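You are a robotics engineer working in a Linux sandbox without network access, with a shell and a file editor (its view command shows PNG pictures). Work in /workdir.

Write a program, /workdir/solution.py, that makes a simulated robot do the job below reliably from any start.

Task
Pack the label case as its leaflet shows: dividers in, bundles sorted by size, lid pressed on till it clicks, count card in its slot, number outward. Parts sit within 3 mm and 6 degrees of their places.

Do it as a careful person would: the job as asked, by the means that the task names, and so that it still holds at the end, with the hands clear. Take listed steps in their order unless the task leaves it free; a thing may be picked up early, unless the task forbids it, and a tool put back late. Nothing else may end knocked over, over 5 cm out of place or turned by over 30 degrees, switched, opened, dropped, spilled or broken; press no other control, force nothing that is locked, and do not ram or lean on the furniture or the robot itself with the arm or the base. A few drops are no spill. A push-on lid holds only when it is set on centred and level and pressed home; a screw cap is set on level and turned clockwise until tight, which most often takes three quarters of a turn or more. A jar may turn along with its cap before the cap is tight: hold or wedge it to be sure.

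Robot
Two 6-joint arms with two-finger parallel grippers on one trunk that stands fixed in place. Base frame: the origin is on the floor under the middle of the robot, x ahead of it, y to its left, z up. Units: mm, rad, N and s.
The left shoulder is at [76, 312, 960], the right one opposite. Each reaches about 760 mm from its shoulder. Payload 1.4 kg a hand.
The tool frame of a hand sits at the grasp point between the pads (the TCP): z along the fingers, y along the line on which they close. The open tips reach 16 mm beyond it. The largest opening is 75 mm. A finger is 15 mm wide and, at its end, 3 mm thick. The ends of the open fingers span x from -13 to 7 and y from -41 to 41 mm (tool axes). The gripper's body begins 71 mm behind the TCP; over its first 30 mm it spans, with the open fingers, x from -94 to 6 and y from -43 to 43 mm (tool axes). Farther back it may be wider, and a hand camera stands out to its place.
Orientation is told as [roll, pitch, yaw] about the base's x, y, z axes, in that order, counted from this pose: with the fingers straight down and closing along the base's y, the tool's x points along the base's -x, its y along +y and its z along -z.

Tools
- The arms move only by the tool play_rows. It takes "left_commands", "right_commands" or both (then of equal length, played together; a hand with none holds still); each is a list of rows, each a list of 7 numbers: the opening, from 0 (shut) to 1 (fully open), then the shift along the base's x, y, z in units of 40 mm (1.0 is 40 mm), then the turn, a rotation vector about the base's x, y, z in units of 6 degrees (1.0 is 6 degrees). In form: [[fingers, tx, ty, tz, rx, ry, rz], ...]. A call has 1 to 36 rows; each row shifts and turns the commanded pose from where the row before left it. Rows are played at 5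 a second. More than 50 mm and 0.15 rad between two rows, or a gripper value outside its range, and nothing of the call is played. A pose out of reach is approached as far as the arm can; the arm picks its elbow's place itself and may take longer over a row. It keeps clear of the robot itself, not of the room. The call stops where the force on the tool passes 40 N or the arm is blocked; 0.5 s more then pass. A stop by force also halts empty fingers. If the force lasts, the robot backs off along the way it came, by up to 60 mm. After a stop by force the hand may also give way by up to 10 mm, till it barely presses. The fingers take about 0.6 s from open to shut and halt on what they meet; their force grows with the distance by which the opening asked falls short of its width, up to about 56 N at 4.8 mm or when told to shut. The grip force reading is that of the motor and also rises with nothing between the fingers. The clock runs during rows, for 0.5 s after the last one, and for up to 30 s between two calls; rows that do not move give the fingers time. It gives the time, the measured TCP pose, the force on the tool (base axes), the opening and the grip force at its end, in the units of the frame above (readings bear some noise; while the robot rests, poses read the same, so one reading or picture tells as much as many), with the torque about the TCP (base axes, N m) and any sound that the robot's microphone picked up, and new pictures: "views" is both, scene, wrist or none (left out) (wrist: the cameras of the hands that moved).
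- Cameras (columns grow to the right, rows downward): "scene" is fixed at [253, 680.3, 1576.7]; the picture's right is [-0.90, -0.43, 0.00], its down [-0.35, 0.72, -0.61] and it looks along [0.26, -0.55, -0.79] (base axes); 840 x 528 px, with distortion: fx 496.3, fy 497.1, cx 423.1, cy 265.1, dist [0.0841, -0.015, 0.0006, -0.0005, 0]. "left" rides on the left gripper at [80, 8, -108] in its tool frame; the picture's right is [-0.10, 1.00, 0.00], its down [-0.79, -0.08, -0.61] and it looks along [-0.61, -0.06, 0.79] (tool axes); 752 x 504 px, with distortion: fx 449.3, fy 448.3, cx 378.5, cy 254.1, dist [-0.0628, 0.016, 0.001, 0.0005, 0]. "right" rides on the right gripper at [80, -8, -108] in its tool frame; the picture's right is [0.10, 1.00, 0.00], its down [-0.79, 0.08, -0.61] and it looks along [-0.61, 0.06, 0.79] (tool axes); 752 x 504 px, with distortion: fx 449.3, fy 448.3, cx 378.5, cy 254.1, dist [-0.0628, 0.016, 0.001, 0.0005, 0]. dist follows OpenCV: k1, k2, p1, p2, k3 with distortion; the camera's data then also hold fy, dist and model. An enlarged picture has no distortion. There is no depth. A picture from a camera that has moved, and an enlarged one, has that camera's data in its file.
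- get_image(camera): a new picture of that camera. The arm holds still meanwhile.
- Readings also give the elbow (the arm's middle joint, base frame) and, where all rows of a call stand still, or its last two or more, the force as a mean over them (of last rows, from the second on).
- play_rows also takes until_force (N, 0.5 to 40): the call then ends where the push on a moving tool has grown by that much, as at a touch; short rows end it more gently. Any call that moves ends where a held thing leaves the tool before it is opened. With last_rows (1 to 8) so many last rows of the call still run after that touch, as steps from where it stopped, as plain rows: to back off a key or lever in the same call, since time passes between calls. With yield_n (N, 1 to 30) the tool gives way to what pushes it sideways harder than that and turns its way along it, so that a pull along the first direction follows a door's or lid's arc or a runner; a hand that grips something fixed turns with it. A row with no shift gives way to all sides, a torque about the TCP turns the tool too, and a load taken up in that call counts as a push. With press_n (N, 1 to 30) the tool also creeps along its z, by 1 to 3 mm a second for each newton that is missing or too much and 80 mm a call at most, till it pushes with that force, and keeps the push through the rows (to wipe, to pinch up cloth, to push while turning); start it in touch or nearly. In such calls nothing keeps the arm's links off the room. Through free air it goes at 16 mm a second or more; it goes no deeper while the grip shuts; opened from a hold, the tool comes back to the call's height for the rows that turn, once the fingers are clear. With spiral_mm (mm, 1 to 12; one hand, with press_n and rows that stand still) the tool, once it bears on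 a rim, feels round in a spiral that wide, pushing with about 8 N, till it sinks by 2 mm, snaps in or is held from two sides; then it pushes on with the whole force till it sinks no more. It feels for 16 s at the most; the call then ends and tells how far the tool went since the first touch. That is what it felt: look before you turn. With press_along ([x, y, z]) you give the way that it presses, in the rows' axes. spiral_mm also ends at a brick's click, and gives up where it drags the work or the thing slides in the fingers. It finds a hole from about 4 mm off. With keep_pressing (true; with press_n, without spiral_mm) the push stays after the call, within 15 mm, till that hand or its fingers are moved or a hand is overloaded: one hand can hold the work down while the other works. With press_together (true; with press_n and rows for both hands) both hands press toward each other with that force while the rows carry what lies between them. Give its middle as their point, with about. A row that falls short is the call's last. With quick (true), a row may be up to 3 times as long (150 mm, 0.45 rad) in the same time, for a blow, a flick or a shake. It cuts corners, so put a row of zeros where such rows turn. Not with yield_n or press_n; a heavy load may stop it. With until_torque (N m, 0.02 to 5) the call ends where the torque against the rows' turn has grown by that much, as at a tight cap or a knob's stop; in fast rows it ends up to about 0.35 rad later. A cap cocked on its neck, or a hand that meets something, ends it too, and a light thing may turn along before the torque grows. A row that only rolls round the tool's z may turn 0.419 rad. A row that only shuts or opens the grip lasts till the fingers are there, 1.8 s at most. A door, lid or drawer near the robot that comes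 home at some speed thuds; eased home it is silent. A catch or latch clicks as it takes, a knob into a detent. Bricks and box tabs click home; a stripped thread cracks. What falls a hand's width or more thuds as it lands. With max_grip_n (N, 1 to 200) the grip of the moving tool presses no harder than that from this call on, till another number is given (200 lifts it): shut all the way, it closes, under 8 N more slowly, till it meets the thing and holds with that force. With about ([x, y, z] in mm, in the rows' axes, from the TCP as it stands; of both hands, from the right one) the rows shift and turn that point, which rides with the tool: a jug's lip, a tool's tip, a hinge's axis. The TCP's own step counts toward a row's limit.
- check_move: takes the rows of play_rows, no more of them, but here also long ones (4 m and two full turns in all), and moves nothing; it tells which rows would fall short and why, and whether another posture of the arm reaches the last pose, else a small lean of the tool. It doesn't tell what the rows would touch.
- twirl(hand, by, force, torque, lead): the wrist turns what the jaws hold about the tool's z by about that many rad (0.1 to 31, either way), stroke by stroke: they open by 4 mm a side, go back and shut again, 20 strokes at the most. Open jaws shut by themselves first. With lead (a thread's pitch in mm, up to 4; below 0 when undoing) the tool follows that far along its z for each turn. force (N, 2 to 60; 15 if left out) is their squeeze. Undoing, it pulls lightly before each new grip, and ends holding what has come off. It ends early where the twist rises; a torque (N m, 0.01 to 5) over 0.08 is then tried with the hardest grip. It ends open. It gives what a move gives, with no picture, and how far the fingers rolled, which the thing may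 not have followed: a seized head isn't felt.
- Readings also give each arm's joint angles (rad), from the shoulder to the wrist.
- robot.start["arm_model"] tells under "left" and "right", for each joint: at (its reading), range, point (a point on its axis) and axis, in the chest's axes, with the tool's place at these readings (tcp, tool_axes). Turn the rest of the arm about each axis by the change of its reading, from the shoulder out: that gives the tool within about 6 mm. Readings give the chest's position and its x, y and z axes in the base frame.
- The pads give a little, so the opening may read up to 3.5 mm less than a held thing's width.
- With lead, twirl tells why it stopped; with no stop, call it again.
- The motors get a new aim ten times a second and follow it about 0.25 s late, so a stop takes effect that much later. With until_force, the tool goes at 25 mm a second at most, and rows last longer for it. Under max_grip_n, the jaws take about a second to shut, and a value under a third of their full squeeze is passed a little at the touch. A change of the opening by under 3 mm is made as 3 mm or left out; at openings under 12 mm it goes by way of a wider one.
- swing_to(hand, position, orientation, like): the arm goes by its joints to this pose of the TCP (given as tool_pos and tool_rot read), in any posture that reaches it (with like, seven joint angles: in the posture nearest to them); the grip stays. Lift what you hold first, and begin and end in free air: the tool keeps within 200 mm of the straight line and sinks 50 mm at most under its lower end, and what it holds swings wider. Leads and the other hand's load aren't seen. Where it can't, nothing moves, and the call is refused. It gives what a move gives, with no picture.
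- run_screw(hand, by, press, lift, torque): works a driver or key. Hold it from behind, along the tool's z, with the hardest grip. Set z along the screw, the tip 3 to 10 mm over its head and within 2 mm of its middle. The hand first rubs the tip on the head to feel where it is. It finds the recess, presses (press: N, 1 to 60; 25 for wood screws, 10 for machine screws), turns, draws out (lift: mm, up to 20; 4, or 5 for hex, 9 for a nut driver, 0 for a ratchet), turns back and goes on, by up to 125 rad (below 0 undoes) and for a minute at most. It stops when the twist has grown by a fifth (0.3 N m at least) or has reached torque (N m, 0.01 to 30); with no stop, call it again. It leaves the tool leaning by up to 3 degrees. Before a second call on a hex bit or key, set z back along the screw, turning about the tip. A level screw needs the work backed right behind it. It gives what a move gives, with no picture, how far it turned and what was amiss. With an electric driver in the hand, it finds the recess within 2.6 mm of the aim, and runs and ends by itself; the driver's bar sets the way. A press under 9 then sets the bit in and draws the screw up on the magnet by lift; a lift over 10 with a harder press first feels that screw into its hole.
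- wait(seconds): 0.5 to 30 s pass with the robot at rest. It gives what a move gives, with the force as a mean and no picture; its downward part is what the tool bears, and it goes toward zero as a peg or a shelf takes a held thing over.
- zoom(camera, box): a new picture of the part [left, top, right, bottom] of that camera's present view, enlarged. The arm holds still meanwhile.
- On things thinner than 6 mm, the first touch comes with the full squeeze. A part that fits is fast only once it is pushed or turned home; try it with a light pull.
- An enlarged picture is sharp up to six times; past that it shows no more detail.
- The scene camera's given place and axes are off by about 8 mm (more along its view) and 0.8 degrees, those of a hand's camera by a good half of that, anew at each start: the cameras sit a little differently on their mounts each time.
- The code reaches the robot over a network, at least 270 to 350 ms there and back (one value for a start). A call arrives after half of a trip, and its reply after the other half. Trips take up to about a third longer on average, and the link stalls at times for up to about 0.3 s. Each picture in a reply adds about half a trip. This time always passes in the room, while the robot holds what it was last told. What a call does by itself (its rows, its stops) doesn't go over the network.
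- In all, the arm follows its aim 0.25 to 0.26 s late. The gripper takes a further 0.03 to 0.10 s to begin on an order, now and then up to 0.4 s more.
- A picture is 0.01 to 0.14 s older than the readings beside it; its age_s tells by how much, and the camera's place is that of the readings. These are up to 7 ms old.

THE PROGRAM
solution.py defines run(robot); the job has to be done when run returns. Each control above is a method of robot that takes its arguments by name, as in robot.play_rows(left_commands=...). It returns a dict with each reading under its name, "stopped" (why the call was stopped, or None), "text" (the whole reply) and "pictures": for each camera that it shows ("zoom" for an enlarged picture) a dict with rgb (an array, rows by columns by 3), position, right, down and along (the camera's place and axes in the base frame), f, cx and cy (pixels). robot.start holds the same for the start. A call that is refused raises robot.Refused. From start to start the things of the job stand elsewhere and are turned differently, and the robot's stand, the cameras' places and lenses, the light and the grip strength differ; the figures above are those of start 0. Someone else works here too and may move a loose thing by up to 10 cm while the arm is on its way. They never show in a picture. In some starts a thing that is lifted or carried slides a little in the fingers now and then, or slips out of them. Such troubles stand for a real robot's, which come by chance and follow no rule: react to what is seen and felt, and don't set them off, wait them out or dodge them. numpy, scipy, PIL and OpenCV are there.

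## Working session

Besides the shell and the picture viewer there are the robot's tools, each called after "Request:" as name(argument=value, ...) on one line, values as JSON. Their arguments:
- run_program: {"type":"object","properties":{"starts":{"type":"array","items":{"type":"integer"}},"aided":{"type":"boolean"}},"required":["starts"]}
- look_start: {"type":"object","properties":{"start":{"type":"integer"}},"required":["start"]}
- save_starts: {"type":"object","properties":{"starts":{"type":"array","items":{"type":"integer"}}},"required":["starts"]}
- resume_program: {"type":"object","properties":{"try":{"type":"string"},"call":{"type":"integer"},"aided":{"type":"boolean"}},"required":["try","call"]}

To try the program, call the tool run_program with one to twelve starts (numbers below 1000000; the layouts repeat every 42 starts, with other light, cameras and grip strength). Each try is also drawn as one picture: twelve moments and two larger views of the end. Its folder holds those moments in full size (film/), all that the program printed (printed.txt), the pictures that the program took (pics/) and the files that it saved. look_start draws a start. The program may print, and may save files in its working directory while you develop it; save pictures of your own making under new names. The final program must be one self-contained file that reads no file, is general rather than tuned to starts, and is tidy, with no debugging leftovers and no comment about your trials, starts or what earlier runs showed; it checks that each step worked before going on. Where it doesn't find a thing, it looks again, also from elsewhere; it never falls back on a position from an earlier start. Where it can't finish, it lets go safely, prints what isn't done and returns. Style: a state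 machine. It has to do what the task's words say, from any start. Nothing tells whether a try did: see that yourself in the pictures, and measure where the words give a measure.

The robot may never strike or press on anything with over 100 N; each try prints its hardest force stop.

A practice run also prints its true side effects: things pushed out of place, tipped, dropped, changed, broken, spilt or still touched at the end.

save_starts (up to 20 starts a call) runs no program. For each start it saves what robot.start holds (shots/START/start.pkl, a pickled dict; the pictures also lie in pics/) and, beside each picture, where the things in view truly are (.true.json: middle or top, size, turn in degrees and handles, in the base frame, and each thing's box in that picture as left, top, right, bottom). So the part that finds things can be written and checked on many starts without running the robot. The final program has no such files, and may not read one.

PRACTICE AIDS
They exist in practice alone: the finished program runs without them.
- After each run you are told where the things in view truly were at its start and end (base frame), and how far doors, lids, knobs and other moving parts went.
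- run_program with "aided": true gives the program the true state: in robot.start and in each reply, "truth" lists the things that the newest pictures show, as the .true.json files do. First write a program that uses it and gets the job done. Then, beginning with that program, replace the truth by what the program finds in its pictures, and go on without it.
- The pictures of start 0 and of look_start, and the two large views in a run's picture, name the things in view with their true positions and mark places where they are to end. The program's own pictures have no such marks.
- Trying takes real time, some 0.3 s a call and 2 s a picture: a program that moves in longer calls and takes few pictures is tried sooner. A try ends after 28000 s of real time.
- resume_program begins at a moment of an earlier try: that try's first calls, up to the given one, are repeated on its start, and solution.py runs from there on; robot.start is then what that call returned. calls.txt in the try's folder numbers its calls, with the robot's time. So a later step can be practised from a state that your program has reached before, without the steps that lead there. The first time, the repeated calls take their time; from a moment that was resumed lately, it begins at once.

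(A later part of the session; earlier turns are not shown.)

```bash
cd /workdir/dev; cat src/50_*.py
```

```text
# ---------------------------------------------------------------------------------- workplace

WORK_AREA = np.array([[-330, -440], [150, 400]])
# Among the many edges of the case, a thing has to match this well to be believed.
SHARE_IN_CASE = dict(divider=0.58, card=0.5, lid=0.45)
# Where to look for a bundle that has slid far between the pads.
SLIDES = np.array([(x, 0, z, 0, tip, 0) for x, z in ((0, 0), (-9, 0), (9, 0), (0, 8), (-18, 0), (18, 0)) for tip in (0, -0.3, 0.3)])


def settled(thing, where, level):
    """The pose in which the thing lies flat on a level, on the face that is lowest now."""
    up = where[:3, np.abs(where[2, :3]).argmax()]
    axis = np.cross(up * np.sign(up[2]), Z)
    flat = nudged(where, np.r_[0, 0, 0, axis / np.sinc(np.arcsin(length(axis)) / np.pi)])
    flat[2, 3] = level + thing.reach(flat)
    return flat


def caught(thing):
    """The poses that a thing would have if one end or side of it, or all of it, had caught on something."""
    sides, slips = np.array([X, -X, Y, -Y, X, -X]), np.c_[[0, 0, 0, 0, -6, -6]]
    feet = pose((sides - Z) * thing.half)
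    return [*(thing.pose @ pose(slips * sides) @ feet @ turn(np.cross(Z, sides), 0.3) @ inverse(feet)), pose(12 * Z) @ thing.pose]


def confined(thing, where):
    """The pose itself, or if it has a plate standing in a holder, the very pose that the holder allows."""
    stands = pose([(*middle, thing.half[2]) for middle in HOLDERS])[:, None] @ turn(Z, [np.pi / 2, -np.pi / 2])
    for stand in stands.reshape(-1, 4, 4):
        miss = difference(where, stand)
        if thing.kind in PLATES and length(miss[:3]) < 4 and length(miss[3:] / (0.08, 0.7, 0.08)) < 1:
            return stand
    return where


class Workplace:
    """What is known of the things on the bench, kept up to date from the hand cameras."""

    def __init__(self):
        self.board, self.case, self.robot = (Thing(kind, pose()) for kind in ("board", "case", "robot"))
        self.things, self.case_seen, self.held_seen = [], False, False
        self.lost = [(kind, WORK_AREA.mean(0)) for kind in PLATES + SIZES + ("lid",)]
        self.held = self.in_hand = self.as_gripped = None

    def others(self, thing=None):
        return [t for t in [self.board, self.case, self.robot] + self.things if t is not thing]

    def in_case(self, thing):
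        x, y, _ = apply(inverse(self.case.pose), thing.middle)
        return thing is not self.held and -60 < x < 32 and abs(y) < 149

    def contents(self):
        return [t for t in self.things if self.in_case(t)]

    def level_under(self, thing):
        if self.in_case(thing):
            return LEDGE * (length((thing.middle - self.case.middle)[:2]) < 12) if thing.kind == "lid" else FLOOR
        for lid in self.things:
            if lid.kind == "lid" != thing.kind and lid.covers(thing.pose):
                return lid.middle[2] + LID_TOP
        return 0 if BOARD_X[0] < thing.middle[0] < BOARD_X[1] and abs(thing.middle[1]) < BOARD_Y[1] else BENCH

    def observe(self, arm):
        """Takes a picture, and a later one if it doesn't match; finds its camera, the case and what the hand holds."""
        for insist in (False, True):
            view = arm.look()
            if not arm.located:
                found = find_case(view, "station")
                if not found:
                    return view
                arm.learn(found[1])
            self.robot.pose = arm.robot_frame
            if self.held:
                self.held.pose = arm.tool @ self.in_hand
            if self.place_camera(arm, view, insist):
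                break
            arm.settle()
        if self.held:
            self.find_held(arm, view)
        return view

    def place_camera(self, arm, view, insist):
        """Locates the camera by the board and the case. Unless it is to insist, it gives up if they aren't about as expected."""
        expected, covariance = arm.tool @ arm.mount, 4 * arm.camera_covariance()
        doubt = np.trace(covariance[:3, :3]) ** 0.5 / 200 + np.trace(covariance[3:, 3:]) ** 0.5
        searches = [(covariance, np.clip(view.lens[0, 0] * doubt, 15, 40))] + [(covariance + spread(10, 0.04), 70)] * insist
        lever = np.c_[np.r_[X, 0, 0, 0], np.r_[Y, 0, 0, 0], np.r_[np.cross(Z, expected[:3, 3] - self.case.middle), Z]]
        drift = lever @ np.diag([1.5, 1.5, 0.01]) ** 2 @ lever.T
        pairs = [(fit_camera(view, self.board, self.others(self.board), expected, allowed, radius),
                  fit_camera(view, self.case, self.others(self.case), expected, allowed + 4 * drift, radius + 5))
                 for allowed, radius in searches]
        by_board, by_case = max(pairs, key=lambda pair: pair[0].share + pair[1].share + 0.1 * (pair is pairs[0]))
        veiled = self.held and self.held.kind == "lid"
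        self.case_seen = by_case.share > (0.42 if veiled else 0.5) and by_case.count > 25
        fits = [loosened(by_case, drift)] * self.case_seen + [by_board] * (by_board.share > 0.45 and by_board.count > 30)
        case_missed = by_case.count > 50 and not self.case_seen
        if not insist and (case_missed or by_board.count > 30 and not fits):
            return False
        if fits:
            arm.learn(merged(fits))
        view.pose = arm.tool @ arm.mount
        if self.case_seen:
            self.move_case(view.pose @ inverse(by_case.pose) @ self.case.pose, view.eye)
        elif case_missed:
            contents = [Thing(t.kind, inverse(self.case.pose) @ t.pose) for t in self.contents()]
            found = find_case(view, "case", contents)
            if found:
                self.move_case(view.pose @ inverse(found[1].pose), view.eye)
                self.case_seen = True
        return True

    def move_case(self, where, eye):
        """Moves the case with its contents, keeping the part of it that is near the eye as it was seen."""
        near = pose(np.clip(apply(inverse(where), eye)[1], -140, 140) * Y)
        change = levelled(where @ near) @ inverse(self.case.pose @ near)
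        for thing in self.contents() + [self.case]:
            thing.pose = change @ thing.pose

    def find_held(self, arm, view):
        """Fits the held thing as it was gripped, unless it clearly shows elsewhere between the pads."""
        tool, kind, others = arm.tool, self.held.kind, self.others(self.held)
        best = fit_thing(view, kind, tool @ self.as_gripped, others, spread(0.3, (0.007, 0.003, 0.007), tool), 6)
        play = spread((3, 0.3, 3), (0.01, 0.015 if kind == "lid" else 0.1, 0.01), tool)
        play += spread((0, 0.8, 0), (0.08, 0, 0), best.pose) * (kind in SIZES)
        for slid in nudged(self.as_gripped, SLIDES if kind in SIZES and best.share < 0.62 else SLIDES[:1]):
            fit = fit_thing(view, kind, tool @ slid, others, play, 25)
            margin = min(0.02 + length((fit.pose - best.pose)[:3, 3]) / 20, 0.3) if kind in SIZES else 0.4
            if fit.share > max(best.share + margin, 0.5 if kind == "lid" else 0.6):
                self.as_gripped, best = inverse(tool) @ fit.pose, fit
                break
        self.in_hand, self.held.pose = inverse(tool) @ best.pose, best.pose
        self.held_seen = best.share > 0.5 or kind not in SIZES

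    def fit_resting(self, view, kind, guess, others, radius=12):
        """Fits a thing that lies somewhere; if lying flat on what is under it matches about as well, it is held to that."""
        thing = Thing(kind, guess)
        level, hemmed_in = self.level_under(thing), self.in_case(thing)
        shift, angle = ((0.8, 2, 2), 0.06) if hemmed_in else ((6, 6, 3), 0.03 if kind == "lid" else 0.15)
        best = fit_thing(view, kind, guess, others, spread(shift, angle), radius)
        if hemmed_in and kind != "lid" and best.share < (0.6 if kind == "card" else 0.72) and best.count > 25:
            fits = [fit_thing(view, kind, where, others, spread(4, 0.1), radius) for where in caught(thing)]
            best = max([best] + fits, key=lambda fit: fit.share)
        if best.pose[2, 3] - thing.reach(best.pose) < level - 5:
            best = best._replace(share=0)
        least = best.share - 0.15
        for where in (guess, best.pose):
            flat = settled(thing, where, level)
            change = difference(flat, where)
            if length(change[3:]) < 0.125 and abs(change[2]) < 6:
                flat[:3, 3] = view.on_level(view.project(where[:3, 3]), flat[2, 3])
                fit = fit_thing(view, kind, flat, others, spread(np.minimum(shift, (3, 3, 0.1)), (0.005, 0.005, angle)), 8)
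                if fit.share > max(least, 0.45):
                    best, least = fit, fit.share
        return best._replace(share=0) if hemmed_in and best.share < SHARE_IN_CASE.get(kind, 0.62) else best

    def find_again(self, view, thing):
        """Whether the thing is about where it was, which updates its pose; None if it doesn't show."""
        fit = self.fit_resting(view, thing.kind, thing.pose, self.others(thing))
        if fit.count < 25:
            return None
        if fit.share > 0.45:
            change, lengthwise = difference(fit.pose, thing.pose), thing.pose[:3, 0]
            end_on = abs(apply(inverse(thing.pose), view.eye)[1]) < 0.3 * length(view.eye - thing.middle)
            if thing.kind in PLATES and end_on:
                change[:3] -= lengthwise * (lengthwise @ change[:3])
            thing.pose = confined(thing, nudged(thing.pose, change))
            self.find_print(view, thing)
        return fit.share > 0.45

    def find_print(self, view, thing):
        """Turns a thing's pose over if its print shows on the other side than believed."""
        if thing.kind in SIZES + ("card",):
            axis, flip = (1, Z) if thing.kind == "card" else (2, X)
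            printed = shows_print(view, thing, axis, self.others(thing))
            if printed is not None:
                thing.print_seen = True
                if printed != (apply(inverse(thing.pose), view.eye)[axis] > 0):
                    thing.pose = thing.pose @ turn(flip, np.pi)

    def take_stock(self, view, sought=None):
        """Forgets the things that are gone from a view, and adds those that are new in it."""
        for thing in list(self.things):
            in_range = length(thing.middle - view.eye) < 400 and view.shows(view.project(thing.middle))
            if in_range and not thing.packed and self.find_again(view, thing) is False:
                self.lose(thing, thing.middle)
        for middle, kind in itertools.product(HOLDERS, ("card", "divider")):
            guess = pose((*middle, SHAPES[kind][0].half[2])) @ turn(Z, np.pi / 2)
            if length(guess[:3, 3] - view.eye) < 400:
                self.add_best(view, kind, [guess])
        self.add_patches(view, BUNDLES + (UNKNOWN,) + (sought,) * (sought in PLATES and self.lacks(sought)))
        if self.lacks("lid"):
            bare = self.unexplained(view, *set(COLOURS) - {"mat", "ply"}) & ~self.unexplained(view, "mat")
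            self.add_best(view, "lid", [where for where in match_lid(view, bare) if where[0, 3] < BOARD_X[1] - 25])

    def let_down(self, where):
        """The pose in which the lid would come to rest at a place, on whatever is under its rim."""
        lid = Thing("lid", where)
        rim, eye = lid.outline() * (1, 1, 0), lid.middle + 2000 * Z
        sight = apply(where, rim) - eye
        heights = length(sight) - Solids(self.others(self.robot)).cast(eye, sight / length(sight)[:, None])[0]
        slope_x, slope_y, height = linprog(Z, -rim - Z, -np.maximum(heights, BENCH), bounds=(None, None)).x
        return where @ pose(height * Z) @ turn(slope_y * X - slope_x * Y) @ pose(lid.half * Z)

    def add_fallen_lid(self, views):
        """Adds the lid as it lies by the case or leans on it, if its body and its handle match in the views taken together."""
        def match(where):
            shares = [[fit_thing(view, kind, where, others, spread(1, 0.01), 4).share for kind in ("lid", "handle")] for view in views]
            return np.prod(shares, 1).mean()

        others, play, found = self.others(), spread((6, 10, 3), (0.03, 0.12, 0.05)), []
        guesses = [self.let_down(self.case.pose @ pose((x, y, 0))) for x in range(-130, 21, 10) for y in range(-54, 55, 18)]
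        for view, guess in itertools.product(views, guesses):
            handle = fit_thing(view, "handle", guess, others, play, 20)
            if handle.share > 0.6:
                where = fit_thing(view, "lid", handle.pose, others, inverse(inverse(play) + handle.information / 50), 15).pose
                found.append((match(where), where))
        self.things += [Thing("lid", where) for score, where in sorted(found, key=lambda f: -f[0])[:1] if score > 0.35]

    def lose(self, thing, near):
        self.things.remove(thing)
        self.lost.append((thing.kind, near[:2]))

    def add_patches(self, view, kinds=BUNDLES):
        """Adds the things that show as patches of their colour where none is known; returns them."""
        known = len(self.things)
        sources = [(kind, masks) for kind in kinds for masks in [view.materials] + [view.glossy_materials] * (kind in BUNDLES)]
        for kind, masks in sources:
            material = SHAPES[kind][-1].material
            for pixel, _ in blobs(masks[material] & self.unexplained(view, material, "wood"), 60)[:12]:
                spot = view.on_level(pixel, 10)
                near = length(spot - view.eye) < 450 and (np.clip(spot[:2], *WORK_AREA) == spot[:2]).all()
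                if near and self.unexplained(view, material)[int(pixel[1]), int(pixel[0])]:
                    self.add_best(view, kind, match_patch(view, kind, pixel, self.level_under(Thing(kind, pose(spot)))))
        return self.things[known:]

    def unread(self):
        """The bundles on their sides whose print hasn't been looked for."""
        return [t for t in self.things if t.kind in SIZES + (UNKNOWN,) and not t.print_seen and abs(t.pose[2, 2]) < 0.75]

    def lacks(self, kind):
        return sum(t.kind == kind for t in self.things) < sum(step.kind == kind for step in STEPS)

    def unexplained(self, view, *materials):
        """The pixels where nothing known would show one of these materials."""
        mask = np.ones(view.free.shape, np.uint8)
        for thing in self.others():
            for b in SHAPES[thing.kind]:
                if b.material in materials:
                    edges = np.linspace(*np.swapaxes(BOX_EDGES, 0, 1), 2 + int(b.half.max() / 20)).reshape(-1, 3)
                    pixels = view.project(apply(thing.pose @ b.pose, edges * (b.half + 2)))
                    cv2.fillConvexPoly(mask, cv2.convexHull(np.clip(pixels, -9999, 9999).astype(np.int32)), 0)
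        return mask > 0

    def add_best(self, view, kind, guesses):
        """Adds a thing if one of the guesses fits; of poses that fit about equally well, the lowest is the likeliest."""
        fits = [self.fit_resting(view, kind, g, self.others()) for g in guesses if not self.taken(g)]
        by_chance = 9 * (kind in BUNDLES + (UNKNOWN,))
        fits = [f for f in fits if f.count > 25 and f.share > 0.55 + by_chance / f.count and not self.taken(f.pose)]
        if fits:
            thing = Thing(kind, None)
            thing.pose = confined(thing, max(fits, key=lambda f: f.share - f.pose[2, 3] / 100).pose)
            self.things.append(thing)
            self.find_print(view, thing)

    def taken(self, where):
        """Whether a known thing is at this place, or the closed case."""
        return any(t.packed and t.covers(where) if t.kind == "lid" else length(t.middle - where[:3, 3]) < 12 for t in self.things)
```

```bash
cd /workdir/dev; cat src/70_*.py
```

```text
# ------------------------------------------------------------------------------ state machine

SURVEY_SPOTS = dict(left=[(-15, 190), (-110, 290), (-240, 250), (-235, 70)],
                    right=[(-40, -130), (-90, -280), (-240, -265), (-235, -80)])
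GRIP_FORCE = dict.fromkeys(SIZES, 35) | dict(divider=200, card=200, lid=200, case=200)
LIGHT_GRIP, TIGHTENED_GRIP, PRESS_FORCE = 9, 45, 26
PECKS = [(0, 0, 0), (-1.5, 0, 0), (1.5, 0, 0), (0, -1.2, 0), (0, 1.2, 0), (-3, 0, 0), (3, 0, 0)]
# From this height above its place, a thing is past all that it could land on.
HOME_FROM = dict.fromkeys(SIZES, 9.0) | dict(divider=7.5, card=5.0, lid=4.0)
SHAKE = np.diff([(r * np.cos(a), r * np.sin(a), 0, 0, 0, 0) for a, r in enumerate([0] + [2.5] * 7 + [4] * 7 + [0])], axis=0)
OVERVIEW = 0.25 * X - Z
TRIES_PER_STEP, LID_STEP = 14, len(STEPS) - 2


class Unfinished(Exception):
    """The job can't be carried on."""


class Slipped(Exception):
    """What the hand held has left it."""


class Blocked(Exception):
    """The arm was stopped on its way, or the case is not where it should be."""


class Packer:
    """Each state is a method that returns the next state."""

    def __init__(self, robot):
        self.robot, self.place = robot, Workplace()
        self.arms = [Arm(robot, "left"), Arm(robot, "right")]
        self.arm = self.step = self.plan = self.taken_from = None
        self.packed, self.tries, self.pecks = [None] * len(STEPS), [0] * len(STEPS), 0
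        self.unsurveyed = [([arm], spot) for arm in self.arms[::-1] for spot in SURVEY_SPOTS[arm.side]]
        self.index, self.chores = None, []
        self.parked, self.shunned = set(), []

    def run(self):
        state = self.locate
        try:
            while state:
                try:
                    state = state()
                except Slipped:
                    state = self.recover
                except Blocked:
                    state = self.retry if self.place.held else self.back_away
        except (Unfinished, self.robot.Refused) as trouble:
            print("Stopped:", trouble)
        self.finish()

    # States.

    def locate(self):
        """Finds the station roughly; if no camera shows it, the hands move apart and the cameras look again."""
        pictures = self.robot.start["pictures"]
        for _ in range(3):
            for view in [View(pictures["scene"])] + [arm.view_of(pictures[arm.side]) for arm in self.arms]:
                view.pose = pose(-BOARD_HEIGHT * Z) @ view.pose
                found = find_case(view, "station")
                if found:
                    for arm in self.arms:
                        arm.stand = inverse(pose(BOARD_HEIGHT * Z) @ found[0]) @ arm.foot
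                    self.place.robot.pose = self.arms[0].robot_frame
                    return self.survey
            for arm in self.arms:
                arm.move(pose((25, 60 * arm.outward, 0)) @ arm.tool)
            pictures = {name: self.robot.get_image(camera=name)["pictures"][name] for name in pictures}
        raise Unfinished("the case is not to be seen")

    def survey(self):
        arms, spot = self.unsurveyed.pop(0)
        self.take_stock(spot, arms)
        return self.choose

    def choose(self):
        """Plans the next move towards the first step that isn't done, after any chore that comes before it."""
        index = (self.packed + [None]).index(None)
        if self.unsurveyed:
            return self.survey
        if self.place.unread():
            return self.identify
        if self.place.lost:
            return self.search
        if index != self.index:
            self.index = index
            self.chores = self.slides() * (not 0 < index <= LID_STEP) + [self.inspect] * (index in (LID_STEP, len(STEPS)))
        if self.chores:
            return self.chores.pop(0)
        if index == len(STEPS):
            return None
        self.step, self.tries[index] = STEPS[index], self.tries[index] + 1
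        if self.tries[index] > TRIES_PER_STEP:
            raise Unfinished(f"too many tries at the {self.step.kind}")
        loose = self.loose(self.step.kind)
        loose = [t for t in loose if self.place.in_case(t)] or loose
        for relays, limit in ((0, FAIR_COST), (12, 3 * FAIR_COST), (36, np.inf)):
            plans = [self.planner(t).transfer(t, self.step, relays) for t in loose]
            self.plan = min(plans, key=lambda plan: plan.cost, default=None)
            if self.plan and self.plan.cost < limit:
                return self.approach
        self.chores, self.tries[index] = self.slides(), self.tries[index] + 1
        self.place.lost.append((self.step.kind, self.step.goal[:2, 3]))
        for thing in loose:
            self.place.lose(thing, thing.middle)
        return self.search

    def make_way(self):
        lid = next(iter(self.loose("lid")), None)
        planner = self.planner(lid)
        return self.undertake(planner.lid_aside(lid)) if lid and planner.stretch(self.place.case.pose) > 25 else self.choose

    def fetch_case(self):
        planner = self.planner(self.place.case)
        return self.undertake(planner.case_nearer()) if planner.stretch(self.place.case.pose) > 5 else self.choose

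    def present_slot(self):
        place, card = self.place, next(iter(self.loose("card")), None)
        if not card or self.planner(card).transfer(card, STEPS[-1], 0).cost < 3.5:
            return self.choose
        return self.undertake(self.planner(place.case, card, *place.contents()).case_for_card(self.packed[-2], card))

    def return_case(self):
        if self.case_within(22, 0.2):
            return self.choose
        return self.undertake(self.planner(self.place.case, *self.place.contents()).case_home(self.packed[-2]))

    def search(self):
        """Looks where a thing was lost, and then farther and farther off while it is missing."""
        (kind, last), sight = self.place.lost.pop(), OVERVIEW + 0.4 * Y * (sum(self.tries) % 3 - 1)
        for spot in sorted(sum(SURVEY_SPOTS.values(), [last]), key=lambda other: length(other - last)):
            if self.place.lacks(kind):
                self.take_stock(spot, self.arms, sight, kind)
        if kind in SIZES or not self.place.lacks(kind):
            return self.choose
        return self.seek_fallen_lid if kind == "lid" else self.seek_in_slots

    def seek_in_slots(self):
        place = self.place
        for kind, goal in STEPS:
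            slot = place.case.pose @ goal
            if kind in PLATES and place.lacks(kind) and not place.taken(slot) and self.face(slot[:3, 3], [self.arm], self.side_on(slot), 210):
                place.add_best(self.observe(), kind, [place.case.pose @ goal])
        return self.choose

    def seek_fallen_lid(self):
        spot, sights = apply(self.place.case.pose, (-70, 0, 30)), [OVERVIEW + side * Y for side in (-0.5, 0, 0.5)]
        self.place.add_fallen_lid([self.observe() for sight in sights if self.face(spot, self.arms, sight)])
        return self.choose

    def identify(self):
        """A bundle that lies on its side is looked at aslant, to tell its size and which way to roll it."""
        place, thing = self.place, self.place.unread()[0]
        for sight in (thing.pose[:3, 2] - Z, -thing.pose[:3, 2] - Z):
            if not thing.print_seen and self.face(thing.middle, self.arms, sight, 230):
                view = self.observe()
                if thing.kind == UNKNOWN:
                    place.things.remove(thing)
                    place.add_patches(view)
                    if place.taken(thing.pose) or place.find_again(view, thing) is False:
                        break
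                    place.things.append(thing)
                place.find_again(view, thing)
        thing.print_seen = True
        return self.choose

    def approach(self):
        plan, thing, place = self.plan, self.plan.thing, self.place
        planned = thing.pose
        self.travel(plan.arm, backed_off(planned @ plan.approach, 30), plan.width + 2 * plan.gap)
        view = self.observe()
        rides_with_case = thing is place.case or thing.packed or thing.kind in PLATES and place.in_case(thing)
        if not rides_with_case and place.find_again(view, thing) is False:
            place.lose(thing, thing.middle)
            return self.search
        change = difference(thing.pose, planned)
        unchanged = length(change[:3]) < 6 and length(change[3:]) < 0.15 and not place.add_patches(view)
        return self.grasp if unchanged else self.choose

    def grasp(self):
        plan, thing, arm, place = self.plan, self.plan.thing, self.arm, self.place
        thin, skew = thing.kind in PLATES, length(difference(plan.grip, plan.approach)[3:])
        by_edges, askew, wedged = thin and plan.width > 10, thin and skew > 0.15, thin and skew > 0.25
        tool = backed_off(thing.pose @ plan.approach, 3 * wedged)
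        if not (self.reach(backed_off(tool, 22), 2.5) and self.reach(tool, 1.5, until_force=15)):
            return self.missed
        arm.set_fingers(0, max_grip_n=LIGHT_GRIP if by_edges or askew else GRIP_FORCE[thing.kind])
        if not max(plan.width - 4, 0.5) < arm.width < plan.width + 2.5 + 8 * skew:
            arm.set_fingers(max(arm.width, plan.width) + 2 * plan.gap)
            return self.missed
        if plan.deed == "slide":
            return self.slide
        off = difference(inverse(arm.tool) @ thing.pose, inverse(plan.approach)) * (1, 0, 1, 0, 1, 0)
        place.held, place.as_gripped, self.taken_from = thing, nudged(inverse(plan.grip if thin else plan.approach), off), thing.pose
        place.in_hand, self.pecks, arm.clicked, arm.emptied = place.as_gripped, 0, False, False
        arm.move(backed_off(arm.tool, 18), pace=4 if askew else 6)
        if wedged:
            arm.move(pose(20 * Z) @ arm.tool, pace=4)
            self.doubt_board()
        if askew and not by_edges:
            arm.set_fingers(0, max_grip_n=TIGHTENED_GRIP)
        return self.carry

    def missed(self):
        """Shuns a grip that failed. The lid is sought anew, as its long edges match even when it has been moved lengthwise."""
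        thing = self.plan.thing
        self.shunned.append(thing.pose @ self.plan.approach)
        if thing in self.loose("lid"):
            self.place.lose(thing, thing.middle)
        return self.back_away

    def slide(self):
        arm, thing, place = self.arm, self.plan.thing, self.place
        start = arm.tool
        self.reach(self.plan.target @ inverse(thing.pose) @ start, 2.5)
        change = levelled(arm.tool @ inverse(start))
        self.let_go()
        self.doubt_board()
        if thing is place.case or thing.packed:
            place.move_case(change @ place.case.pose, start[:3, 3])
        else:
            thing.pose = change @ thing.pose
        self.take_stock(thing.middle[:2], [arm])
        return self.choose

    def carry(self):
        place, plan = self.place, self.plan
        self.check_held()
        if plan.deed != "put back" and not self.feasible():
            return self.put_back
        self.travel(self.arm, self.aim(32 * Z))
        view = self.observe()
        if plan.deed == "pack":
            return self.insert if place.held_seen else self.put_back
        crowded = plan.deed == "relay" and any(length(t.middle - plan.target[:3, 3]) < 60 for t in place.add_patches(view))
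        return self.put_back if crowded else self.insert if place.held.kind in PLATES else self.set_down

    def set_down(self):
        self.steer(6 * Z, 4.0)
        self.lower(0 * Z)
        return self.release

    def insert(self):
        kind, lean = self.step.kind, (self.plan.target @ self.plan.grip)[:3, 2] * (1, 1, 0)
        peck = levelled(self.plan.target)[:3, :3] @ PECKS[self.pecks % len(PECKS)] - lean
        if kind in SIZES:
            aside = np.sign(np.diff(BUNDLE_Y[kind])[0]) * 2.0 * Y
            stages = [(30 * Z + aside, 1.3), (21 * Z + aside, 3.0), (17 * Z + peck, 0.9)]
        else:
            stages = dict(divider=[(17 * Z + peck, 0.9)], card=[(15 * Z + peck, 0.8)], lid=[(28 * Z, 2.0), (15 * Z + peck, 1.0)])[kind]
        for offset, tolerance in stages:
            self.steer(offset, tolerance)
        height = self.release_height()
        if height + self.lower(height * Z + peck) > max(height + 1.5, HOME_FROM[kind]):
            return self.retry
        return self.press if kind == "lid" else self.release

    def retry(self):
        if self.lid_home():
            return self.press
        self.pecks += 1
        spent = self.pecks > len(PECKS) * (self.plan.deed == "pack" or self.place.held.kind in PLATES)
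        if spent and self.plan.deed == "put back":
            self.touch_down()
            return self.release
        self.arm.move(pose(15 * Z) @ self.arm.tool, pace=6)
        if spent:
            return self.put_back
        if self.plan.deed == "pack" and not self.place.case_seen and self.face(self.place.case.middle, [self.arm]):
            self.observe()
        return self.carry

    def put_back(self):
        self.shunned.append(self.aim(0 * Z))
        target = self.planner().refuge(self.plan, self.step, self.taken_from)
        self.plan, self.pecks = self.plan._replace(deed="put back", target=target), 0
        return self.carry

    def press(self):
        self.arm.play(np.zeros((15, 6)), press_n=PRESS_FORCE, press_along=[0, 0, -1])
        self.arm.play(np.zeros((12, 6)), press_n=1, press_along=[0, 0, -1])
        self.arm.command = self.arm.reading
        return self.release if self.lid_home() else self.retry

    def release(self):
        thing = self.place.held
        self.let_go()
        if self.plan.deed == "pack":
            thing.pose = self.place.case.pose @ self.step.goal
        else:
            thing.pose = settled(thing, thing.pose, self.place.level_under(thing))
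        return self.verify

    def verify(self):
        thing, step = self.plan.thing, self.step if self.plan.deed == "pack" else None
        if self.examine(thing, step, None if thing.kind in PLATES else self.observe()) is False:
            self.place.lose(thing, thing.middle)
            return self.search
        if step and self.seated(thing, step):
            thing.packed, self.packed[self.index] = True, thing
            thing.pose = thing.pose if thing.kind in SIZES else self.place.case.pose @ step.goal
        return self.choose

    def inspect(self):
        """Looks over all that is packed and uncovered; what has come out of place is to be done again."""
        if self.face(self.place.case.middle, self.arms):
            view, covered = self.observe(), LID_STEP if self.packed[LID_STEP] else 0
            for index, thing in list(enumerate(self.packed))[covered:]:
                if thing and (self.examine(thing, STEPS[index], view) is False or not self.seated(thing, STEPS[index])):
                    thing.packed, self.packed[index] = False, None
        return self.choose

    def back_away(self):
        spot = self.arm.tool[:2, 3]
        self.arm.move(backed_off(self.arm.tool, 30), pace=8)
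        self.unsurveyed.append(([self.arm], spot))
        return self.choose

    def recover(self):
        thing, self.place.held = self.place.held, None
        self.arm.move(backed_off(self.arm.tool, 30), pace=8)
        self.place.lose(thing, self.arm.tool[:3, 3])
        return self.seek_fallen_lid if thing.kind == "lid" else self.search

    def finish(self):
        if self.place.held:
            self.touch_down()
            self.let_go()
        for arm in self.arms * bool(self.arm):
            self.park(arm)
        left = [step.kind for step, thing in zip(STEPS, self.packed) if thing is None]
        left += ["putting the case back"] * (not self.case_within(45, 0.45))
        print("Not done: " + ", ".join(left) if left else "The case is packed.")

    # Actions that the states share.

    def planner(self, *without):
        return Planner(self.place, self.arms, (self.place.held, *without), self.shunned)

    def loose(self, kind):
        return [t for t in self.place.things if t.kind == kind and not t.packed]

    def slides(self):
        """The chores that get the case to where the step needs it, each a few times over in case it is interrupted."""
        chores = ([self.make_way, self.fetch_case], [self.present_slot], [self.return_case])[max(self.index - LID_STEP, 0)]
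        return [chore for chore in chores for _ in range(3)]

    def undertake(self, plan):
        self.plan, change = plan, difference(plan.target, plan.thing.pose)
        worthwhile = length(change[:3]) > 12 or length(change[3:]) > 0.1
        return self.approach if worthwhile and np.isfinite(plan.cost) else self.choose

    def feasible(self):
        """Whether the hand can reach the target and has room there, with the thing lying in it as it does."""
        tool, points = self.aim(15 * Z), hand_points(round(self.plan.width))
        return not self.arm.falls_short(tool) and self.planner().relief.room(tool[None], points)[0] > 0

    def case_within(self, distance, angle):
        away = difference(self.place.case.pose, pose())
        return length(away[:3]) < distance and length(away[3:]) < angle

    def lid_home(self):
        return self.arm.clicked and self.place.held.kind == "lid"

    def doubt_board(self):
        for arm in self.arms:
            arm.doubt_stand()

    def observe(self):
        self.check_held()
        return self.place.observe(self.arm)

    def check_held(self):
        if self.place.held and (self.arm.emptied or self.arm.width < max(self.plan.width - 5, 0.4)):
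            raise Slipped

    def park(self, arm):
        if arm not in self.parked:
            aside = arm.robot_frame @ pose((290, 520 * arm.outward, 960)) @ FINGERS_DOWN
            arm.opening = WIDE_OPEN
            arm.move(*self.planner().path(arm, aside), pace=48)
            self.parked.add(arm)

    def travel(self, arm, tool, opening=WIDE_OPEN):
        for other in self.arms:
            if other is not arm:
                self.park(other)
        self.arm, arm.opening = arm, 0 if self.place.held else min(opening, WIDE_OPEN)
        self.parked.discard(arm)
        for _ in range(4):
            if arm.move(*self.planner().path(arm, tool), pace=32 if self.place.held else 48):
                return
            self.check_held()
            if not arm.stretched:
                break
        raise Blocked

    def face(self, spot, arms, sight=OVERVIEW, distance=290):
        """Takes a hand camera to where it shows a spot; whether there is such a place."""
        found = self.planner().viewpoint(arms, spot, sight, distance)
        if found:
            self.travel(*found)
        return bool(found)

    def side_on(self, where):
        """The line of sight along which the working hand's camera can show a thing's broad side."""
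        return where[:3, 1] * np.sign(where[:3, 1] @ (X - self.arm.outward * Y)) - Z

    def take_stock(self, spot, arms, sight=OVERVIEW, sought=None):
        if self.face((*spot, 10), arms, sight):
            self.place.take_stock(self.observe(), sought)

    def examine(self, thing, step, view):
        """Finds a thing again in a view, and from closer ones until it shows, seated if a step is given."""
        found = view and self.place.find_again(view, thing)
        for sight in (self.side_on(thing.pose), X - Z, OVERVIEW):
            if found and (not step or self.seated(thing, step)):
                break
            if thing.packed:
                thing.pose = self.place.case.pose @ step.goal
            if self.face(thing.middle, [self.arm], sight, 210):
                found = self.place.find_again(self.observe(), thing)
        return found

    def reach(self, tool, tolerance, **options):
        """Moves the tool to a pose, by its readings; whether it got there."""
        for _ in range(4):
            if length(difference(tool, self.arm.tool)[:3]) < tolerance:
                return True
            if not self.arm.move(tool, pace=6, **options) and not self.arm.stretched:
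                return False
        return length(difference(tool, self.arm.tool)[:3]) < 2 * tolerance

    def touch_down(self):
        self.arm.move(pose((BENCH - self.arm.tool[2, 3]) * Z) @ self.arm.tool, pace=2.5, until_force=12)

    def let_go(self):
        self.arm.set_fingers(max(self.plan.width + 5, 13))
        self.place.held = None
        self.arm.move(backed_off(self.arm.tool, 15), pace=6)
        self.arm.move(backed_off(self.arm.tool, 35), pace=18)

    def target(self):
        return self.place.case.pose @ self.plan.target if self.plan.deed == "pack" else self.plan.target

    def aim(self, offset):
        """The tool pose that has the held thing at its target plus an offset."""
        return pose(self.place.case.pose[:3, :3] @ offset) @ self.target() @ inverse(self.place.in_hand)

    def steer(self, offset, tolerance):
        """Brings the held thing to its target plus an offset, by sight; whether it got there."""
        held = self.place.held
        corners = CORNERS[CORNERS[:, 2] < 0] * held.half
        for _ in range(5):
            astray = length((self.aim(offset) - self.arm.tool)[:2, 3]) > 20
            if astray or not self.feasible() or self.plan.deed == "pack" and not self.place.case_seen:
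                raise Blocked
            self.arm.move(self.aim(offset), pace=4, touching=True)
            if self.arm.lag[2] > 5.5 or self.lid_home():
                raise Blocked
            self.arm.learn_lag()
            self.observe()
            miss = apply(held.pose, corners) - apply(self.aim(offset) @ self.place.in_hand, corners)
            if np.abs(miss[:, :2]).max() < tolerance and abs(miss[:, 2].mean()) < 2.5:
                return True
        return False

    def lower(self, offset):
        """Lowers the held thing in short steps towards its target plus an offset, shaking it once if it catches.

        Returns how far above that it stops.
        """
        arm, goal, shakes = self.arm, self.aim(offset), [SHAKE] * (self.place.held.kind not in SIZES)
        for _ in range(14):
            above, lag = arm.tool[2, 3] - goal[2, 3], arm.lag[2]
            if lag > 4 and above > 5 and shakes:
                arm.play(shakes.pop())
            elif lag > 4 or above < 0.7:
                break
            else:
                arm.move(pose((above - lag - np.clip(above, 1, 3)) * Z) @ goal, touching=True)
            self.check_held()
        self.observe()
        return above

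    def release_height(self):
        """The least height above its place at which the fingers can open without touching anything."""
        heights = np.linspace(0, RELEASE_HEIGHT[self.step.kind], 12)[2:]
        tools = pose(heights[:, None] * Z) @ self.aim(0 * Z)
        room = self.planner().relief.room(tools, hand_points(max(self.plan.width + 5, 13)))
        return min(heights[room >= 2], default=heights[-1])

    def seated(self, thing, step):
        misses = difference(thing.pose, self.place.case.pose @ step.goal @ thing.twins())
        play = (4.8, 4.8, 3.2) if thing.kind in PLATES else 3.2
        return length(misses[0, :3] / play) < 1 and length(misses[:, 3:]).min() < 0.11


def run(robot):
    Packer(robot).run()
```

```bash
cd /workdir/dev; cat v13.py; echo ------; cat y3.py; echo -----; cat swing.txt; echo ----; cat ed.py; echo ---; cat x1.py
```

```text
from rp import *
import collections
C=collections.Counter(); ang=[]
for d in sorted(sum([glob.glob(f'/workdir/runs/{p}_start*') for p in sys.argv[1:]],[])):
    r=os.path.basename(d); L=load(r); txt=open(d+'/out.txt').read().splitlines(); todo=[]; st=''
    for l in txt:
        if l.startswith('PLAN'): step=int(l.split()[2]); pack=' pack ' in l
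        if l.startswith('== '): st=l.split()[1]
        if l.startswith('  L') and st=='verify' and pack and step in(0,1,12): todo.append((int(l.split()[0][1:]),step))
    for i,s in todo:
        e=L[i]; w,a,v=replay(e); k=STEPS[s].kind; g=w.case.pose@STEPS[s].goal
        t=min((t for t in w.things if t.kind==k),key=lambda t:length(t.middle-g[:3,3])); t.pose=g
        f=w.find_again(v,t); ok=Packer.seated(type('P',(),dict(place=w)),t,STEPS[s]); tr=true_of(e,k,g[:3,3]); m=difference(t.pose,g)
        C[k,f,bool(ok)]+=1
        if f: ang.append(length(m[3:]))
        if not(f and ok) or tr is not None and abs(tr[2]-g[2,3])>1.5: print(r,i,k,f,ok,m.round(2),None if tr is None else (tr-g[:3,3]).round(1))
print(C,np.percentile(ang,[50,90,95,99]).round(3))
------
import pickle,numpy as np
np.set_printoptions(precision=1,suppress=True)
O=pickle.load(open('/tmp/ver0.pkl','rb'))+pickle.load(open('/tmp/ver1.pkl','rb'))
for kind in('divider','card'):
    S=[o for o in O if o[2]==kind and abs(o[3][2])<.6 and np.abs(o[3]).max()<4]
    print(kind,len(S),'flat',np.percentile([o[5][0]*100 for o in S],[0,2,10,50]),'best caught-flat: wide',np.percentile([100*(max(f[0] for f in o[6] if np.linalg.norm(f[2][3:])>.11 or f[2][2]>3)-o[5][0]) for o in S],[50,90,98,100]),'tight ends',np.percentile([100*(max(o[7][j][0] for j in(0,1,4,5))-o[5][0]) for o in S],[50,90,98,100]),'side',np.percentile([100*abs(o[4][1])/np.linalg.norm(o[4]) for o in S],[0,5,50]))
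for o in O:
    if abs(o[3][2])>=.6 or np.abs(o[3]).max()>=4:
        b=max(o[6],key=lambda f:f[0]); c=max(o[7],key=lambda f:f[0]); print(*o[:2],o[2][0],o[3],'flat %.2f'%o[5][0],'wide %.2f'%b[0],b[2][:3]-o[3],'tight %.2f'%c[0],c[2][:3]-o[3])
-----
from packer import *
def main(P):
    rng=np.random.default_rng(int(abs(P.robot.start['left_tool_pos'][0])*10)); s=rng.choice([-1,1]); left=[s*rng.uniform(.24,.36),-s*rng.uniform(.24,.36)]
    choose,grasp=P.choose,P.grasp
    def choose2():
        return None if P.packed[0] and P.packed[1] else choose()
    def grasp2():
        plan=P.plan
        if not(left and plan.thing.kind=='divider' and plan.width<10 and not P.place.in_case(plan.thing)): return grasp()
        s=left.pop(); rot=pose(11*Z)@turn(Y,s)@pose(-9*Z); print('SWING',s)
        P.plan=plan._replace(approach=plan.approach@inverse(plan.grip)@rot@plan.grip,grip=rot@plan.grip)
        r=grasp(); P.plan=plan
        if P.place.held: P.place.as_gripped=P.place.in_hand=inverse(plan.grip)
        return r
    allow=P.allow_for_swing
    def allow2():
        g=P.place.in_hand; force=len(left)==1
        if force: P.feasible=lambda:False
        r=allow(); P.__dict__.pop('feasible',None)
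        print('ALLOW',force,np.degrees(difference(inverse(g)@P.place.in_hand,np.eye(4))[3:]).round()); return r
    choose2.__name__,grasp2.__name__,allow2.__name__='choose','grasp','allow'; P.choose,P.grasp,P.allow_for_swing=choose2,grasp2,allow2
    P.run()
def run(robot): m.run_logged(robot,main)
----
def sub(f,*pairs):
    import glob
    p=glob.glob(f'/workdir/dev/src/{f}*')[0] if '.' not in f else f'/workdir/dev/{f}'; s=open(p).read()
    for a,b in zip(pairs[::2],pairs[1::2]):
        if isinstance(a,tuple):
            assert s.count(a[0])==1,(a[0],s.count(a[0])); i=s.index(a[0]); j=s.index(a[1],i+1) if a[1] else len(s); s=s[:i]+b+s[j:]
        else:
            assert s.count(a)==1,(a,s.count(a)); s=s.replace(a,b)
    open(p,'w').write(s)
---
# inspect views: every packed thing from its nominal pose
from rp import *
import collections
C=collections.Counter()
for d in sorted(sum([glob.glob(f'/workdir/runs/{p}_start*') for p in sys.argv[1:]],[])):
    r=os.path.basename(d)
    if not os.path.exists(d+'/log.pkl'): continue
    L=load(r)
    for i,e in enumerate(L):
        if e['st']!='inspect': continue
        try: w,a,v=replay(e)
        except Exception as x: print(r,i,repr(x)); continue
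        lid=any(t.kind=='lid' and t.packed for t in w.things)
        for s in (STEPS[-2:] if lid else STEPS[:-2]):
            g=w.case.pose@s.goal; k=s.kind
            t=min((t for t in w.things if t.kind==k),key=lambda t:length(t.middle-g[:3,3]),default=None)
            if t is None: continue
            keep=t.pose; t.pose=g
            f=w.find_again(v,t); ok=Packer.seated(type('P',(),dict(place=w)),t,s); tr=true_of(e,k,g[:3,3]); m=difference(t.pose,g)
            C['bundle' if k in SIZES else k,f,bool(ok)]+=1
            if not(f and ok): print(r,i,k,s.goal[1,3],f,ok,m.round(2),None if tr is None else (tr-g[:3,3]).round(1))
            t.pose=keep
print(C)
```

```bash
cd /workdir/dev; cat rp.py; cat stub.py; cat live.sh build.sh; ls ../runs 2>/dev/null | tail -30; ls ..
```

```text
"""Replays logged looks."""
from wrap import *
def load(run):
    d=glob.glob(f'/workdir/runs/{run}')[0]; L=pickle.load(open(d+'/log.pkl','rb'))
    for e in L: e['dir']=d
    return L
def picture(e):
    c,k,meta=e['pic']; f=sorted(glob.glob(e['dir']+f'/pics/*_{c}.png'),key=lambda f:int(os.path.basename(f).split('_')[0]))[k-(c=='zoom')]
    return dict(meta,rgb=cv2.imread(f)[...,::-1])
class Fake:
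    def __init__(s,e): s.e=e
    def wait(s,seconds): raise NotImplementedError
    def get_image(s,camera): return dict(pictures={camera:picture(s.e)})
Arm.settle=lambda s:None
def refresh(w):
    for k,v in Workplace().__dict__.items(): w.__dict__.setdefault(k,v)
    for t in w.others():
        keep={k:v for k,v in t.__dict__.items() if k in('print_seen','packed','covariance')}; t.__init__(t.kind,t.pose); t.__dict__.update(keep)
    for k,v in Workplace().__dict__.items(): w.__dict__.setdefault(k,v)
def replay(e):
    w,a=state(e); v=w.observe(a); return w,a,v
def state(e):
    w,a=pickle.loads(e['state']); a.robot=Fake(e); refresh(w); a.__dict__.setdefault('located',bool(a.sightings)); a.__dict__.setdefault('prior',(np.zeros(24),np.diag(ERROR_SPREAD**-2))); return w,a
def crop(v,things,centre,half,scale,lines=True):
    im=draw(v,things if lines else [],scale); u=(np.array(centre)*scale).astype(int); h=np.array(half)*scale
    u=np.clip(u,h,np.array(im.shape[1::-1])-h).astype(int); h=h.astype(int); return im[u[1]-h[1]:u[1]+h[1],u[0]-h[0]:u[0]+h[0]]
def true_of(e,kind,near):
    c=[np.array(u['centre'])-e['W']-(12*Z if kind=='lid' else 0) for u in e['truth'] if KIND.get(u['name'])==kind]
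    return min(c,key=lambda p:length(p-near)) if c else None
if __name__=='__main__':
    run,mode,*idx=sys.argv[1:]; L=load(run); ims=[]
    if os.path.exists('/workdir/pics/m1.png'): os.remove('/workdir/pics/m1.png')
    for i in map(int,idx):
        w,a,v=replay(L[i])
        if mode=='f': ims.append(draw(v,w.others(),.85))
        if mode=='r': ims.append(draw(v,[],.85))
        if mode=='c':
            u=v.project(apply(a.tool,[0,0,22])); ims+=[crop(v,w.others(),u,(80,105),2,l) for l in(False,True)]
    mont(ims,2 if mode in 'fr' else 4,'/workdir/pics/m1.png')
import sys; sys.path.insert(0,'/workdir/dev')
from wrap import run_logged
def run(robot): run_logged(robot)
#!/bin/sh
# builds, and freezes a copy for the next batch
sh /workdir/dev/build.sh; mkdir -p /workdir/dev/live; cp /workdir/dev/packer.py /workdir/dev/wrap.py /workdir/dev/live/
cat > /workdir/solution.py <<'F'
import sys,os,importlib.util
os.environ.setdefault('OMP_NUM_THREADS','1'); os.environ.setdefault('OPENBLAS_NUM_THREADS','1'); sys.path.insert(0,'/workdir/dev')
for n in('packer','wrap'):
    s=importlib.util.spec_from_file_location(n,f'/workdir/dev/live/{n}.py'); m=sys.modules[n]=importlib.util.module_from_spec(s); s.loader.exec_module(m)
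def run(robot): m.run_logged(robot)
F
#!/bin/sh
cat /workdir/dev/src/*.py > /workdir/dev/packer.py
035_start3
035_start5
035_start6
035_start8
036_start42
036_start43
036_start44
036_start45
036_start47
036_start48
036_start54
036_start56
037_start425
037_start432
037_start440
037_start444
037_start451
037_start457
037_start463
037_start467
037_start468
037_start474
037_start509
037_start516
038_start85
038_start88
038_start91
038_start93
039_start94
039_start97
dev
pics
runs
shots
solution.py
start0
```

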